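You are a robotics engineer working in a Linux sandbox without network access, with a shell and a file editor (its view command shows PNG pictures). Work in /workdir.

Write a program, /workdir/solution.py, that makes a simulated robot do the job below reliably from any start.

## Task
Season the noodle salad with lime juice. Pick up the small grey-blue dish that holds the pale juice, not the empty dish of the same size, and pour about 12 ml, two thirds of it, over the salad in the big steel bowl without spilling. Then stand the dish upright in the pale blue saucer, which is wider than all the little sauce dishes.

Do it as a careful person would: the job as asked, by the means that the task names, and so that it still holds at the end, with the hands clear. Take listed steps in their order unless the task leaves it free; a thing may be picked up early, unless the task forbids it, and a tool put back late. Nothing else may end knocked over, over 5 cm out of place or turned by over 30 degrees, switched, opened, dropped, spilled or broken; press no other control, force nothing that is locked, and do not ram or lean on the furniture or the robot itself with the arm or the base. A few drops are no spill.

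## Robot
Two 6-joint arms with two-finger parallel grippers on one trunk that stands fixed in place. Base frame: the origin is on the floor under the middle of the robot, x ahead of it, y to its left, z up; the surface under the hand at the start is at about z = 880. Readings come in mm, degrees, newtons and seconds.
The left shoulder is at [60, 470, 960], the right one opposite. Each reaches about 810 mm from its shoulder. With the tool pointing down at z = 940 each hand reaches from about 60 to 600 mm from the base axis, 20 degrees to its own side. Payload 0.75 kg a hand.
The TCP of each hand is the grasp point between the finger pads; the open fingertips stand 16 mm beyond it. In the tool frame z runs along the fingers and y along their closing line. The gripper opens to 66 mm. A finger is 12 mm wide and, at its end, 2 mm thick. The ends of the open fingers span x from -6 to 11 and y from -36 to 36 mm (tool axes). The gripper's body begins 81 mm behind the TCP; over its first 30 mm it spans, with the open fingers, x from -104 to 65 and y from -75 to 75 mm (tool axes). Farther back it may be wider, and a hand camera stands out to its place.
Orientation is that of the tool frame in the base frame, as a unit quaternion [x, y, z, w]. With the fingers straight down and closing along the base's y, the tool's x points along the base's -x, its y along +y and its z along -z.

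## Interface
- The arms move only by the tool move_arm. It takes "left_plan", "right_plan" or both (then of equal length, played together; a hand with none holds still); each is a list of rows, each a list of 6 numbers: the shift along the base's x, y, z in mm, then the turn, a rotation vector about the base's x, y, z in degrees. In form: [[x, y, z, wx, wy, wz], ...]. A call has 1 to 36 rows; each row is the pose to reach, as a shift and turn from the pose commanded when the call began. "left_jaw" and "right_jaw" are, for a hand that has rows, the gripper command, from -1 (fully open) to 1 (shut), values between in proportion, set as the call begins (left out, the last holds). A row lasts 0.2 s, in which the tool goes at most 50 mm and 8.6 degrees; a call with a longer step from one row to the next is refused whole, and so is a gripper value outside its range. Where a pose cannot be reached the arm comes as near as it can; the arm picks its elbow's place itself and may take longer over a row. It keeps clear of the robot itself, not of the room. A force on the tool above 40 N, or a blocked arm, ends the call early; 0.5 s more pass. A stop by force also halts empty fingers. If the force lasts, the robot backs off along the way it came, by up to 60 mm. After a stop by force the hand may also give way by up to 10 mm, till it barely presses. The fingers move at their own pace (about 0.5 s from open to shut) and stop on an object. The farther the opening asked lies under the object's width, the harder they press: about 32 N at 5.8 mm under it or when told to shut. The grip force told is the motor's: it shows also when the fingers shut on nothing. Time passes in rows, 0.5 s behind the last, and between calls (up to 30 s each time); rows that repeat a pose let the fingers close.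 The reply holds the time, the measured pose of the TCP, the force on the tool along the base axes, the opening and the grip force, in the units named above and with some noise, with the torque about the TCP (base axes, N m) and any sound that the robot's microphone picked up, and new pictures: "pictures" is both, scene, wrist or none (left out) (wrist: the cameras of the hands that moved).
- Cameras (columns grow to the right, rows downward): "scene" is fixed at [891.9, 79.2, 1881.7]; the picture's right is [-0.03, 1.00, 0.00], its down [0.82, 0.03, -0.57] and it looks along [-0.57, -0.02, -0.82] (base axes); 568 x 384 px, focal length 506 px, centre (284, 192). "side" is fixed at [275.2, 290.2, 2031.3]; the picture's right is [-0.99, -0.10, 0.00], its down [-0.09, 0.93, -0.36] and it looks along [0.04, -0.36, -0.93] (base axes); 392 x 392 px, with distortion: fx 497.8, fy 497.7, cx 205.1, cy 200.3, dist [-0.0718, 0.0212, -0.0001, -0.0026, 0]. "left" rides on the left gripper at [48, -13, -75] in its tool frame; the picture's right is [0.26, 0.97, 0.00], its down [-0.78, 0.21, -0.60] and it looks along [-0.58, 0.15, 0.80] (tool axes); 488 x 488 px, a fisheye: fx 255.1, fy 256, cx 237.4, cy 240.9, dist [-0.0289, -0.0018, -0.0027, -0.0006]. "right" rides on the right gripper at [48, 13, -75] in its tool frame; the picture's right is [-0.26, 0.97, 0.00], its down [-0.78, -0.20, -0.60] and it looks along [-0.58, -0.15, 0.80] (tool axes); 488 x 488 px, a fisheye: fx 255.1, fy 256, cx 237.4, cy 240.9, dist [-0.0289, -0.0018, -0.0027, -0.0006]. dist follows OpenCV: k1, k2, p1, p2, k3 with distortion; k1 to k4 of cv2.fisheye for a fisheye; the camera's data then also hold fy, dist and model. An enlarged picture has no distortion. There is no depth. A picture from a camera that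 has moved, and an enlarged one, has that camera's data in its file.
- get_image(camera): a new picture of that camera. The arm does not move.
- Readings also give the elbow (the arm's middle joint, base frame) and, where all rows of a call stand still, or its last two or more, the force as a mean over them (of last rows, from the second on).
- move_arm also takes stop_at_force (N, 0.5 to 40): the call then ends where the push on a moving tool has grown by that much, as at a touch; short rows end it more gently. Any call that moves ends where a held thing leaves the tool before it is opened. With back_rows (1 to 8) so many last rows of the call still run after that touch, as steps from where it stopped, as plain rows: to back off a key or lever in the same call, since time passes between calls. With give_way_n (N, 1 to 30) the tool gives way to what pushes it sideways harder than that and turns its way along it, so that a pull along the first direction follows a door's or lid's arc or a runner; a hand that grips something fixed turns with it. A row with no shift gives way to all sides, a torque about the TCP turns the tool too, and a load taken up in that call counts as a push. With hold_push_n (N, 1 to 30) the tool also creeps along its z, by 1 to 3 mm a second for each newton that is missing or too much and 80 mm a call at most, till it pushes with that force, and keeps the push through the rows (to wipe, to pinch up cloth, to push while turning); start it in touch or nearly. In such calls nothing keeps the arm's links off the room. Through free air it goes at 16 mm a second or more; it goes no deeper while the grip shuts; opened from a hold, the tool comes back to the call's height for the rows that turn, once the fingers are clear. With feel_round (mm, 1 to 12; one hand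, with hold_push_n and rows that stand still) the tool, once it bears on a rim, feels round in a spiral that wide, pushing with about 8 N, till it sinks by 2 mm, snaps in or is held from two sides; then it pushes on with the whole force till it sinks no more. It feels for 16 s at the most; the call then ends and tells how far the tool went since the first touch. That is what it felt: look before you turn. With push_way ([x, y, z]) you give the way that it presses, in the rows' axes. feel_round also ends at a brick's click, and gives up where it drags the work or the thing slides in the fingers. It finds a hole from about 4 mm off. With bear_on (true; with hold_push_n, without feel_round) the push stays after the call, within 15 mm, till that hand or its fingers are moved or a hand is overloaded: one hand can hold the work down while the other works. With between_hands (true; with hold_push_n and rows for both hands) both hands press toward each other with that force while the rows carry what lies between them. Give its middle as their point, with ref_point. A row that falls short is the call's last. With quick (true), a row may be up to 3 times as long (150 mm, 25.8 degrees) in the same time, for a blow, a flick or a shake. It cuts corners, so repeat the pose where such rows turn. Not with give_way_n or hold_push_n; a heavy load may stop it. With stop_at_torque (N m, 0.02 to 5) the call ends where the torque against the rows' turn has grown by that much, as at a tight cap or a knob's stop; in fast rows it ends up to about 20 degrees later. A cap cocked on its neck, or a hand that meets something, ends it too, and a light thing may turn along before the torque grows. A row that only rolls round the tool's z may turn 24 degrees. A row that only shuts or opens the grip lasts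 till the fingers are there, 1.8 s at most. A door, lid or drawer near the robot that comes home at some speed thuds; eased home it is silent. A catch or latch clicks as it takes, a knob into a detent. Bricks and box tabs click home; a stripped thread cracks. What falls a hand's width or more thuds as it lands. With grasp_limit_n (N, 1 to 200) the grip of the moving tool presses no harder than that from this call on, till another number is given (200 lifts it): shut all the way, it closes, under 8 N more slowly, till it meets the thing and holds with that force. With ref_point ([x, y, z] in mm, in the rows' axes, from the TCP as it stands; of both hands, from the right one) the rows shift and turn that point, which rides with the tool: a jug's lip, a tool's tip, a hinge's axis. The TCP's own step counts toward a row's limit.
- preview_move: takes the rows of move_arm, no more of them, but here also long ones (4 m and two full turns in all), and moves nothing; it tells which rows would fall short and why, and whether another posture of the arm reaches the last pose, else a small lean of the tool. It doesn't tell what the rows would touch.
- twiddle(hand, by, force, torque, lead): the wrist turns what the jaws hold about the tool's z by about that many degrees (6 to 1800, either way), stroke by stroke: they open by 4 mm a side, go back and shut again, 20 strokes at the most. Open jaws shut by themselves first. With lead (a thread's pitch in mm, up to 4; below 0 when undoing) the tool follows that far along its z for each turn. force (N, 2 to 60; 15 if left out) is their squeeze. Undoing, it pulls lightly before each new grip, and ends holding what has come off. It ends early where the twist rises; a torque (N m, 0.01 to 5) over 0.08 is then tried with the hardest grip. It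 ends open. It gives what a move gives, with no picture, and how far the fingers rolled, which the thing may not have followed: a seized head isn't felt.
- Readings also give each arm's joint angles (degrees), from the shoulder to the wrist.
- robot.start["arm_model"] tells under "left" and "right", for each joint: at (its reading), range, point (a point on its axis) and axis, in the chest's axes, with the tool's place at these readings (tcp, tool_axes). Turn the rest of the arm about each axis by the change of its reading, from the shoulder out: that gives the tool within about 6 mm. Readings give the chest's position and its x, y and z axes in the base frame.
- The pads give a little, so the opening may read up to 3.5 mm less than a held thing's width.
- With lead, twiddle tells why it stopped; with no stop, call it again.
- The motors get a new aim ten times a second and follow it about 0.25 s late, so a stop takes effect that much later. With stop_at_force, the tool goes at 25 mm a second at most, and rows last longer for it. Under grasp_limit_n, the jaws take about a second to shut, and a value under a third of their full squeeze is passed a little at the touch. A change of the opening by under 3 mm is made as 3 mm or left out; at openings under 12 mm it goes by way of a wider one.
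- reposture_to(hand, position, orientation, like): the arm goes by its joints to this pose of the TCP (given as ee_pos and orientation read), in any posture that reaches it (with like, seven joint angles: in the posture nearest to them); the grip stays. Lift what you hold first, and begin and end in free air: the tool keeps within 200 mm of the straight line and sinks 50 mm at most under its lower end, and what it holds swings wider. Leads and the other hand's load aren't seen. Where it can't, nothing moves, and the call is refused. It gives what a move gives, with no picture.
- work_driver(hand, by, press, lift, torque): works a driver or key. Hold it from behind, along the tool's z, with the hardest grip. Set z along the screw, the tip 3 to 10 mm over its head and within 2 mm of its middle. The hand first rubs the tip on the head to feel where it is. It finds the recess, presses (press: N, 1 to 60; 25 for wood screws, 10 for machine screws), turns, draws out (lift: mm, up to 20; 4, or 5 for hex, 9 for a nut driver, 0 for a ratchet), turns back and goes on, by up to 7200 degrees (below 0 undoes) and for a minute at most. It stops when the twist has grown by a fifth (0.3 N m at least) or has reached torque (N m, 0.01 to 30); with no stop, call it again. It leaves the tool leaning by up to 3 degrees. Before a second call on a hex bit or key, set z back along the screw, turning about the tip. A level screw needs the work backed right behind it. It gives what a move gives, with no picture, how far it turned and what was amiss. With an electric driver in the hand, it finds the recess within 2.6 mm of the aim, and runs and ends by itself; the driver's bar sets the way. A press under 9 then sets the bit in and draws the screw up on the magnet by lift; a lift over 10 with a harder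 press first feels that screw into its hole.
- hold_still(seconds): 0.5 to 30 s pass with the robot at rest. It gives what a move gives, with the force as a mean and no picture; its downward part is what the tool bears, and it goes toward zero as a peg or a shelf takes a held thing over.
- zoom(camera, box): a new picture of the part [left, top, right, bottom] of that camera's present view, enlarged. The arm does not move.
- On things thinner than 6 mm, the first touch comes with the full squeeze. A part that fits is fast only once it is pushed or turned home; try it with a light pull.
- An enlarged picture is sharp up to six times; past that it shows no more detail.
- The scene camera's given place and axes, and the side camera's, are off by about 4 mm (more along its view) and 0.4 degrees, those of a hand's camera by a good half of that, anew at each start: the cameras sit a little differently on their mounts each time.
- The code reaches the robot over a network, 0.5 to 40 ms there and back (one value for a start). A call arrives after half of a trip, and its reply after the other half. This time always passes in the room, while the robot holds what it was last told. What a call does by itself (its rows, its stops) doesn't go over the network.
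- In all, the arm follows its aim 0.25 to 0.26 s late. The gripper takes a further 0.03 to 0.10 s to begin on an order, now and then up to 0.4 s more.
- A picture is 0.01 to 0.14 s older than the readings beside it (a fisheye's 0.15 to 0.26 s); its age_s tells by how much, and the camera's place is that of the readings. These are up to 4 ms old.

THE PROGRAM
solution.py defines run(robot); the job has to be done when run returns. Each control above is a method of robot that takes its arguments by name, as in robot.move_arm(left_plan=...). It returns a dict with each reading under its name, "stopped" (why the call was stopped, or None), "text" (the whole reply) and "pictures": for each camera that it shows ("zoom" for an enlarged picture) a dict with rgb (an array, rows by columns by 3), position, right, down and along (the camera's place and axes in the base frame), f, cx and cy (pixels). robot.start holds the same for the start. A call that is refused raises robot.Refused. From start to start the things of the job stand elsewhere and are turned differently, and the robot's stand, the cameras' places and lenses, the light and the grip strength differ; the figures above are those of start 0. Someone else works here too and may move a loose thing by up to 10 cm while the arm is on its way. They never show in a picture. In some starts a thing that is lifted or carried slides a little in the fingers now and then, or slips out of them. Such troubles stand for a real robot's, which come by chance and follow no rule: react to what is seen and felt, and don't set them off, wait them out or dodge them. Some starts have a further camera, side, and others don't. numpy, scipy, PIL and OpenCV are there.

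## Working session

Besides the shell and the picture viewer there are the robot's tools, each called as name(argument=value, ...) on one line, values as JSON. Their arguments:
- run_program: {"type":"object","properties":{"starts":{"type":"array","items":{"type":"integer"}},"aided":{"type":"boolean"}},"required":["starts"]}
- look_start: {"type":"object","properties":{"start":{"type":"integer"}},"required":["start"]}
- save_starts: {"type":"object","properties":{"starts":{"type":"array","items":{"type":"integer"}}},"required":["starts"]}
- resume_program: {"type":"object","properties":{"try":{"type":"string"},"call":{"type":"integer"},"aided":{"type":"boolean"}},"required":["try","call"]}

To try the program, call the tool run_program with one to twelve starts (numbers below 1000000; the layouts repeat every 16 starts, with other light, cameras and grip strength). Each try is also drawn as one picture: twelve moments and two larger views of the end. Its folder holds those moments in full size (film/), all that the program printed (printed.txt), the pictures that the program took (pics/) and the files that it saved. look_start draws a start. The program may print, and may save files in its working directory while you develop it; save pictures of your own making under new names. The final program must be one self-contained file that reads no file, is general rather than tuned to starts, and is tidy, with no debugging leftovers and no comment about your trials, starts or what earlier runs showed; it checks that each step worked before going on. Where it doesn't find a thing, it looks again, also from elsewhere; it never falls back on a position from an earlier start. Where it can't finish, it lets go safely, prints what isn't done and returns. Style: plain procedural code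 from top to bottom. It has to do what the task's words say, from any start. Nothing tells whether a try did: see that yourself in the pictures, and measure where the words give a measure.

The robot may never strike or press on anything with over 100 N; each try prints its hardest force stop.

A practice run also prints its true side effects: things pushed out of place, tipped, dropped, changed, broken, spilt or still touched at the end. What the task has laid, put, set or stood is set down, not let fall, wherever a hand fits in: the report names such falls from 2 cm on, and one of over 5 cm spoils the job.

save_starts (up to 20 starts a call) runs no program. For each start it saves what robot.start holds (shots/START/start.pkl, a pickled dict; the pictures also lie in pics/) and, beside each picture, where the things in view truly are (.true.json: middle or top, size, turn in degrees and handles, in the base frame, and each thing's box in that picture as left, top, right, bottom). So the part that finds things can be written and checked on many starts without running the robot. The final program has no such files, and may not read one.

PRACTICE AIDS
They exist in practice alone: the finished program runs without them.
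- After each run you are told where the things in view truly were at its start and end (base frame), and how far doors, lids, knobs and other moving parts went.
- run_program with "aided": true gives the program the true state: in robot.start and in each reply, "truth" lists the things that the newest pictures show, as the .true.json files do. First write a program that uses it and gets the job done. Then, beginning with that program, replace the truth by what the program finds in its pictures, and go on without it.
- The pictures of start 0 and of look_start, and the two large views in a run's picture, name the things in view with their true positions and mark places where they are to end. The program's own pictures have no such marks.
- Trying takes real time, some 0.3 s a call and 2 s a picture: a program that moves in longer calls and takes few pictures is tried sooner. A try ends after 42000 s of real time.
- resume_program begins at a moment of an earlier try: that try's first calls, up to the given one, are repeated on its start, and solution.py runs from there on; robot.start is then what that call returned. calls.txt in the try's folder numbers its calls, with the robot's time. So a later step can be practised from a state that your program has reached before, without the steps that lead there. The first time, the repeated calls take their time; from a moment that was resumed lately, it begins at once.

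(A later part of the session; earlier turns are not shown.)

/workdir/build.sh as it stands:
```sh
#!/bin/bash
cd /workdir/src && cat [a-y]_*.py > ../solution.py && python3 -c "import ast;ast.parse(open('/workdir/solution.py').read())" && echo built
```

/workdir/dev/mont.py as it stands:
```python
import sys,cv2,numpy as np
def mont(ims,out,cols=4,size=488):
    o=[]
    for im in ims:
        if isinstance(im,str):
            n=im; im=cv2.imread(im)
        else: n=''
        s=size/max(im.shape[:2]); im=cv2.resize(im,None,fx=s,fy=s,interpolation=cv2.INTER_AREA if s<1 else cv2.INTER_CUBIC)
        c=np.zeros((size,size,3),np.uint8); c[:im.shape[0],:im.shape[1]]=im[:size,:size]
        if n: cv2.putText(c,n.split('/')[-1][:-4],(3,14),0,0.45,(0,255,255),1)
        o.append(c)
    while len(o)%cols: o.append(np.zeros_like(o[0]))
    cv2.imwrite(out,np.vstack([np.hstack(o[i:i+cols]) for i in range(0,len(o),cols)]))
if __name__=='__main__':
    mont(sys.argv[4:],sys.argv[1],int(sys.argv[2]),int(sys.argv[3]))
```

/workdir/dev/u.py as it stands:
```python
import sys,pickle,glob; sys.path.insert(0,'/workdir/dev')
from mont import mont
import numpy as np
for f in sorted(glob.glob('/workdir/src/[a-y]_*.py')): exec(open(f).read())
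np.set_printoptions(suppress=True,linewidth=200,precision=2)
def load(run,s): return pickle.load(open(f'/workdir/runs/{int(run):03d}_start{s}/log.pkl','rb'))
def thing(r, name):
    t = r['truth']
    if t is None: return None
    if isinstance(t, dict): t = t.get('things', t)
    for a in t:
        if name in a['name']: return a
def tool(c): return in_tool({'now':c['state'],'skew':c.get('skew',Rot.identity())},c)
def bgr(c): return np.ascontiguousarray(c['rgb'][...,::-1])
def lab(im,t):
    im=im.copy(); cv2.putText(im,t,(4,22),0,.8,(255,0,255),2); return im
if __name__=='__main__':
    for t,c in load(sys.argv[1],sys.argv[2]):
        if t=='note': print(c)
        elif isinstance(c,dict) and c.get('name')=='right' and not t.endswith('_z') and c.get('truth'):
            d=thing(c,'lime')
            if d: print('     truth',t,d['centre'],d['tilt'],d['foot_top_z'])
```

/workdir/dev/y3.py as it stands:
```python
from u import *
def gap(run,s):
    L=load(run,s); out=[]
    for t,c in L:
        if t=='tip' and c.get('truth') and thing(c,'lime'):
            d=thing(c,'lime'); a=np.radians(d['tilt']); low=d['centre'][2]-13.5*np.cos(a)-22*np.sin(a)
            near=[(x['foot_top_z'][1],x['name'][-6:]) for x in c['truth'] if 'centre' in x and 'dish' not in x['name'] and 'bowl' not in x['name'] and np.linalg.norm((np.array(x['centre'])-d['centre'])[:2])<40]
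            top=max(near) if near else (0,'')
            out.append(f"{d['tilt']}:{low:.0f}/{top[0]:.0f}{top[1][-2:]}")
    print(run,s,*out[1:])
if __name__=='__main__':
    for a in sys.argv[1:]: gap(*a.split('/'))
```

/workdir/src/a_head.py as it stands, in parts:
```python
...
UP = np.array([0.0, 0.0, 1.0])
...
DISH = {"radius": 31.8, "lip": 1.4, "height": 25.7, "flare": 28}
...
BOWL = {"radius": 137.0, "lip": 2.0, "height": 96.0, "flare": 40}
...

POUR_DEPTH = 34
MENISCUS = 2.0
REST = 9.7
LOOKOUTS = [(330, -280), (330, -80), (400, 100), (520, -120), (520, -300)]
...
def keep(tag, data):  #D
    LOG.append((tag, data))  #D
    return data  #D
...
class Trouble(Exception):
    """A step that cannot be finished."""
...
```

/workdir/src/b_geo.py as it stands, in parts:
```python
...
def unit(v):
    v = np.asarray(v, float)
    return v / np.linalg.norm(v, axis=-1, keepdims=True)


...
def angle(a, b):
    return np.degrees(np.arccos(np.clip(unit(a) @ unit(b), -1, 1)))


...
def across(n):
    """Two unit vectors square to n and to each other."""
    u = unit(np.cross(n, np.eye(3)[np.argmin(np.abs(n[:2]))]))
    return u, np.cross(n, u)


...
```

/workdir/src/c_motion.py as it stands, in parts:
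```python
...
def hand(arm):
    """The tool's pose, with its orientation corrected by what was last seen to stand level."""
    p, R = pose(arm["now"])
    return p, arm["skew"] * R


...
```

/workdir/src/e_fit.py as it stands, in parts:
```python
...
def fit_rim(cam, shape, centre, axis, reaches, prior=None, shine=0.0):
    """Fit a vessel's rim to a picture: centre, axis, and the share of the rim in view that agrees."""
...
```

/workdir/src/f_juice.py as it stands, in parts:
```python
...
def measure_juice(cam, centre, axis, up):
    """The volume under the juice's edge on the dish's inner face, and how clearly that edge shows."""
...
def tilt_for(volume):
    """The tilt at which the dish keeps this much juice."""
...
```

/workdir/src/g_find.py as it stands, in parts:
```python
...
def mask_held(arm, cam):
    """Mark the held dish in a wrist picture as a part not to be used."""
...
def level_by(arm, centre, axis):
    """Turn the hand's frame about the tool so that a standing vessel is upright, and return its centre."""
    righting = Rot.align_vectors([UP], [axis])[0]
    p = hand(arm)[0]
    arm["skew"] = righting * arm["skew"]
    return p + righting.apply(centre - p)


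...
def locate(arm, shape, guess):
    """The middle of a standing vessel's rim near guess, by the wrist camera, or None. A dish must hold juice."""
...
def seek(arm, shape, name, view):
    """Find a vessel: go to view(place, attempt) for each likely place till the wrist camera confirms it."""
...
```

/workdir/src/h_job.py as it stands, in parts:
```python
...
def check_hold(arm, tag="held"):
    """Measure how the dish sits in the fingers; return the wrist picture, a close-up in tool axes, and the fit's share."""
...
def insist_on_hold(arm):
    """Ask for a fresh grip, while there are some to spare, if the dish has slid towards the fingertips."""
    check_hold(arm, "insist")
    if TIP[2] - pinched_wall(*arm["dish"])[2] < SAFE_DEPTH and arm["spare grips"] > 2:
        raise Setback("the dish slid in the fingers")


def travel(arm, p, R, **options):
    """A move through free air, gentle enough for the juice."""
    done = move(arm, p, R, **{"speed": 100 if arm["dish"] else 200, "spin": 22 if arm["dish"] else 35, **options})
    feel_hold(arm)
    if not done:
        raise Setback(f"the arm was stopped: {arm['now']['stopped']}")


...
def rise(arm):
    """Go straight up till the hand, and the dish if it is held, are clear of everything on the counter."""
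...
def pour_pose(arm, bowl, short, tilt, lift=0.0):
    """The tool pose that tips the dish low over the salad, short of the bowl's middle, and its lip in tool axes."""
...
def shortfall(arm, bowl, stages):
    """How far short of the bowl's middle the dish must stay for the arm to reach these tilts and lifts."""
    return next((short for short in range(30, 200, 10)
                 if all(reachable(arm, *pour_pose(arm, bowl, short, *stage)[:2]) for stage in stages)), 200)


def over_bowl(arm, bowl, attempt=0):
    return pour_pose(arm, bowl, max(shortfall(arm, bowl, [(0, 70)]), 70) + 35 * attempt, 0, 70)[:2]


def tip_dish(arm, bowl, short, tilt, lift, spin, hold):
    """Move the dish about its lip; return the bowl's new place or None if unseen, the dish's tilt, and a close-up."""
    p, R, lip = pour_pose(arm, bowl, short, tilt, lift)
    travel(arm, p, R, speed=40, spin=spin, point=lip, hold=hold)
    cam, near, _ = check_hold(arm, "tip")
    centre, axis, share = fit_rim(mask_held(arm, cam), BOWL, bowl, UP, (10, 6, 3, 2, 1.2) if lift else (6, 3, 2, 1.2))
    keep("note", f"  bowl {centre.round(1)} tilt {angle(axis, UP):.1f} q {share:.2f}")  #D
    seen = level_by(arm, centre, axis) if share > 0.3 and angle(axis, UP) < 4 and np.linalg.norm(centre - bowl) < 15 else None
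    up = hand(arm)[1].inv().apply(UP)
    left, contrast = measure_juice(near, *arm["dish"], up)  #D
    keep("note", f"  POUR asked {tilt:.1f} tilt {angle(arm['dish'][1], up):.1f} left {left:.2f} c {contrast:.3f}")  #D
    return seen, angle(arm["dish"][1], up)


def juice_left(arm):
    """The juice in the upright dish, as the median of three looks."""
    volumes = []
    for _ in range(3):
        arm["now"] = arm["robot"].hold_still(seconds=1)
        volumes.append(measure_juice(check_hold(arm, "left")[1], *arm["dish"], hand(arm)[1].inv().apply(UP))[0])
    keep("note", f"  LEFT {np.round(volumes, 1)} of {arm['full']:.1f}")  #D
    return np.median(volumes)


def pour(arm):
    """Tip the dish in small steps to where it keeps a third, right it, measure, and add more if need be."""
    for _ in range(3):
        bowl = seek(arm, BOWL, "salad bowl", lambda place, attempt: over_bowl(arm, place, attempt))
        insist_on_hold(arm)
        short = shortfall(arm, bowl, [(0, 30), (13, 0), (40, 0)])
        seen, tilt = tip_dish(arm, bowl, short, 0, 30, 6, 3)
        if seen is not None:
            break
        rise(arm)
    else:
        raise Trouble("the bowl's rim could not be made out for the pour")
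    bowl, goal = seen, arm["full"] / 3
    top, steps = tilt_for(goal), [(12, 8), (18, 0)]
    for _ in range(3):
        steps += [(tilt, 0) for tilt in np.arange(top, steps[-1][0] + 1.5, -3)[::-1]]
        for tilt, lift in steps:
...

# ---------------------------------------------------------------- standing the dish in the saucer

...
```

View /workdir/dev/m.png

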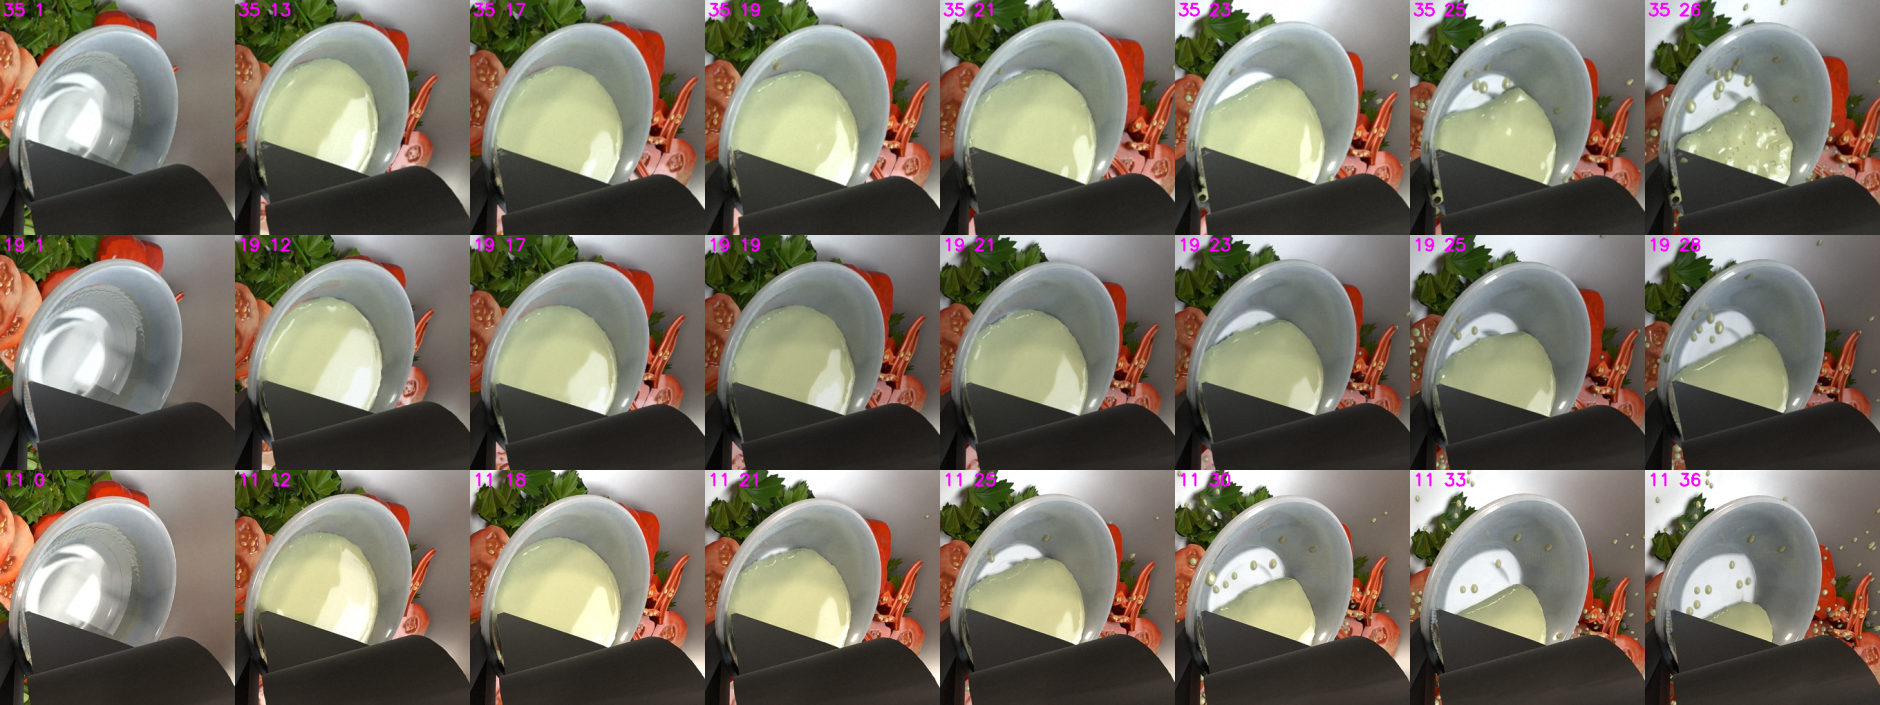

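```bash
cd /workdir/dev && python3 - <<'E'
from u import *
import time
def A(c): return {'now':c['state'],'skew':c['skew'],'dish':c['dish']}
for run,ss,tag in ((13,(2,8,5,11),'left_z'),(14,(32,19,36,22,38,16,20),'left_z'),(11,(5,7,8,9),'tip_z')):
  for s in ss:
    L=load(run,s); out=[]
    for c in [c for t,c in L if t==tag][-3:]:
        n=tool(c); C,N,q=fit_rim(n,DISH,*c['dish'],(5,3,1.5,.8),pinch_prior,.4); up=hand(A(c))[1].inv().apply(UP); u,v=across(N)
        t0=time.time()
        R=[(measure_juice(n,C,N,unit(N+np.radians(a)*u+np.radians(b)*v)),a,b) for a in range(-6,7,2) for b in range(-6,7,2)]
        b=max(R,key=lambda r:r[0][1]); m=measure_juice(n,C,N,up)
        out.append(f'{m[0]:.1f}/{m[1]:.3f} -> {b[0][0]:.1f}/{b[0][1]:.3f} ({b[1]},{b[2]})')
    print(run,s,thing(c,'lime')['tilt'],' | '.join(out))
print(time.time()-t0)
E
```

```text
13 2 2 6.7/0.042 -> 6.2/0.042 (2,0) | 6.8/0.042 -> 6.2/0.041 (2,0) | 6.7/0.042 -> 6.2/0.042 (2,0)
13 8 1 6.3/0.040 -> 5.3/0.044 (2,0) | 6.2/0.040 -> 5.3/0.043 (2,0) | 6.3/0.039 -> 6.0/0.044 (0,-2)
13 5 5 4.9/0.050 -> 3.0/0.133 (6,-4) | 0.0/0.082 -> 2.6/0.126 (6,-2) | 0.3/0.069 -> 1.6/0.134 (6,0)
13 11 2 1.0/0.117 -> 1.5/0.168 (0,-4) | 0.9/0.092 -> 1.9/0.134 (2,-4) | 2.5/0.096 -> 2.7/0.141 (4,-4)
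14 32 5 7.1/0.070 -> 0.4/0.141 (-6,6) | 6.5/0.071 -> 0.3/0.149 (-6,6) | 6.5/0.052 -> 3.5/0.116 (6,-2)
14 19 1 6.1/0.037 -> 6.0/0.039 (2,-2) | 6.3/0.036 -> 5.8/0.039 (2,-2) | 6.3/0.036 -> 6.0/0.039 (2,-2)
14 36 1 6.2/0.030 -> 4.7/0.033 (2,0) | 6.2/0.029 -> 4.7/0.032 (2,0) | 5.9/0.030 -> 4.7/0.034 (2,0)
14 22 5 11.3/0.038 -> 7.9/0.045 (6,0) | 11.3/0.038 -> 7.7/0.045 (6,0) | 11.3/0.039 -> 9.2/0.045 (4,0)
14 38 2 6.7/0.040 -> 5.9/0.041 (4,0) | 6.9/0.039 -> 5.7/0.040 (4,0) | 6.9/0.040 -> 5.7/0.041 (4,0)
14 16 4 0.3/0.086 -> 2.2/0.110 (6,0) | 5.2/0.060 -> 1.5/0.079 (-6,0) | 1.4/0.069 -> 0.4/0.113 (2,6)
14 20 4 0.0/0.052 -> 1.2/0.137 (6,0) | 1.4/0.062 -> 0.3/0.138 (6,-6) | 4.0/0.036 -> 2.2/0.124 (4,-6)
11 5 0 12.4/0.049 -> 10.5/0.049 (4,0) | 6.4/0.093 -> 6.7/0.090 (0,0) | 10.4/0.046 -> 9.3/0.047 (2,0)
11 7 1 9.7/0.043 -> 7.4/0.046 (6,0) | 9.6/0.041 -> 8.0/0.046 (4,0) | 10.1/0.040 -> 8.1/0.044 (2,0)
11 8 0 8.2/0.039 -> 9.3/0.042 (0,-2) | 8.7/0.043 -> 7.9/0.044 (2,0) | 9.0/0.043 -> 8.4/0.042 (0,0)
11 9 4 9.4/0.034 -> 9.5/0.042 (0,-2) | 9.1/0.037 -> 9.5/0.039 (0,0) | 9.5/0.040 -> 9.5/0.043 (0,-2)
1.3199803829193115
```

```bash
cd /workdir && python3 - <<'E'
def sub(f,a,b):
    s=open(f).read(); assert a in s,(f,a); open(f,'w').write(s.replace(a,b))
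sub('src/a_head.py','POUR_DEPTH = 34\nMENISCUS = 2.0\n','POUR_DEPTH = 27\nMENISCUS = 1.6\nKEEP = 0.38\nKEEP_AT_MOST = 0.44\n')
s=open('src/h_job.py').read()
a=s.index('def tip_dish('); b=s.index('# ---------------------------------------------------------------- standing the dish')
s=s[:a]+'''def tip_dish(arm, bowl, short, tilt, lift, spin, hold):
    """Move the dish about its lip; return the bowl's new place, or None if it is not made out, and the dish's tilt."""
    p, R, lip = pour_pose(arm, bowl, short, tilt, lift)
    travel(arm, p, R, speed=40, spin=spin, point=lip, hold=hold)
    cam = mask_held(arm, check_hold(arm, "tip")[0])
    centre, axis, share = fit_rim(cam, BOWL, bowl, UP, (10, 6, 3, 2, 1.2) if lift else (6, 3, 2, 1.2))
    keep("note", f"  bowl {centre.round(1)} tilt {angle(axis, UP):.1f} q {share:.2f}")  #D
    seen = level_by(arm, centre, axis) if share > 0.3 and angle(axis, UP) < 5.5 and np.linalg.norm(centre - bowl) < 18 else None
    keep("note", f"  POUR asked {tilt:.1f} tilt {angle(hand(arm)[1].apply(arm['dish'][1]), UP):.1f}")  #D
    return seen, angle(hand(arm)[1].apply(arm["dish"][1]), UP)


def enter_bowl(arm):
    """Bring the upright dish down into the bowl; return the bowl's place and how far short of its middle the dish is."""
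    for _ in range(3):
        bowl = seek(arm, BOWL, "salad bowl", lambda place, attempt: over_bowl(arm, place, attempt))
        insist_on_hold(arm)
        short = shortfall(arm, bowl, [(0, 25), (13, 0), (38, 0)])
        bowl = tip_dish(arm, bowl, short, 0, 25, 6, 3)[0]
        if bowl is not None:
            return bowl, short
        rise(arm)
    raise Trouble("the bowl's rim could not be made out for the pour")


def tip_up_to(arm, bowl, short, top):
    """Tip the dish to an angle in ever smaller steps, then right it and lift it out."""
    asked = 12
    for _ in range(9):
        seen, tilt = tip_dish(arm, bowl, short, asked, 5 * (asked < 15), 6 if asked < 15 else 3.5, 3 if asked < 20 else 10)
        bowl = bowl if seen is None else seen
        if tilt > top - 1.2:
            break
        asked = min(tilt + np.clip(0.55 * (top - tilt), 3, 7), top)
    tip_dish(arm, bowl, short, 0, 20, 12, 2)
    travel(arm, *over_bowl(arm, bowl), speed=60)
    return bowl


def juice_left(arm, bowl):
    """The juice in the upright dish over the bowl, as the median of three looks."""
    locate(arm, BOWL, bowl)
    volumes = []
    for _ in range(3):
        arm["now"] = arm["robot"].hold_still(seconds=0.5)
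        volumes.append(measure_juice(check_hold(arm, "left")[1], *arm["dish"], hand(arm)[1].inv().apply(UP))[0])
    keep("note", f"  LEFT {np.round(volumes, 1)} of {arm['full']:.1f} at {angle(hand(arm)[1].apply(arm['dish'][1]), UP):.1f}")  #D
    return np.median(volumes)


def pour(arm):
    """Tip the dish to where it keeps a good third, measure what is left, and pour on if that is too much."""
    top = tilt_for(KEEP * arm["full"])
    for more in (0, 2, 4):
        bowl = tip_up_to(arm, *enter_bowl(arm), top + more)
        if juice_left(arm, bowl) < KEEP_AT_MOST * arm["full"]:
            break
    else:
        print("Not done: less than two thirds of the juice seem to be poured.")
    arm["poured"] = True


'''+s[b:]
open('src/h_job.py','w').write(s)
E
./build.sh
cat > dev/y4.py <<'E'
from u import *
run=sys.argv[1]; o=[]
for s in sys.argv[2:] or sorted(int(d.split('start')[1]) for d in glob.glob(f'/workdir/runs/{int(run):03d}_start*')):
    L=load(run,s); Z=[c for t,c in L if t=='free_z'] or [c for t,c in L if t.endswith('_z')]
    o.append(lab(bgr(Z[-1]),str(s)))
mont(o,'m.png',6,280)
E
```

```text
built
```

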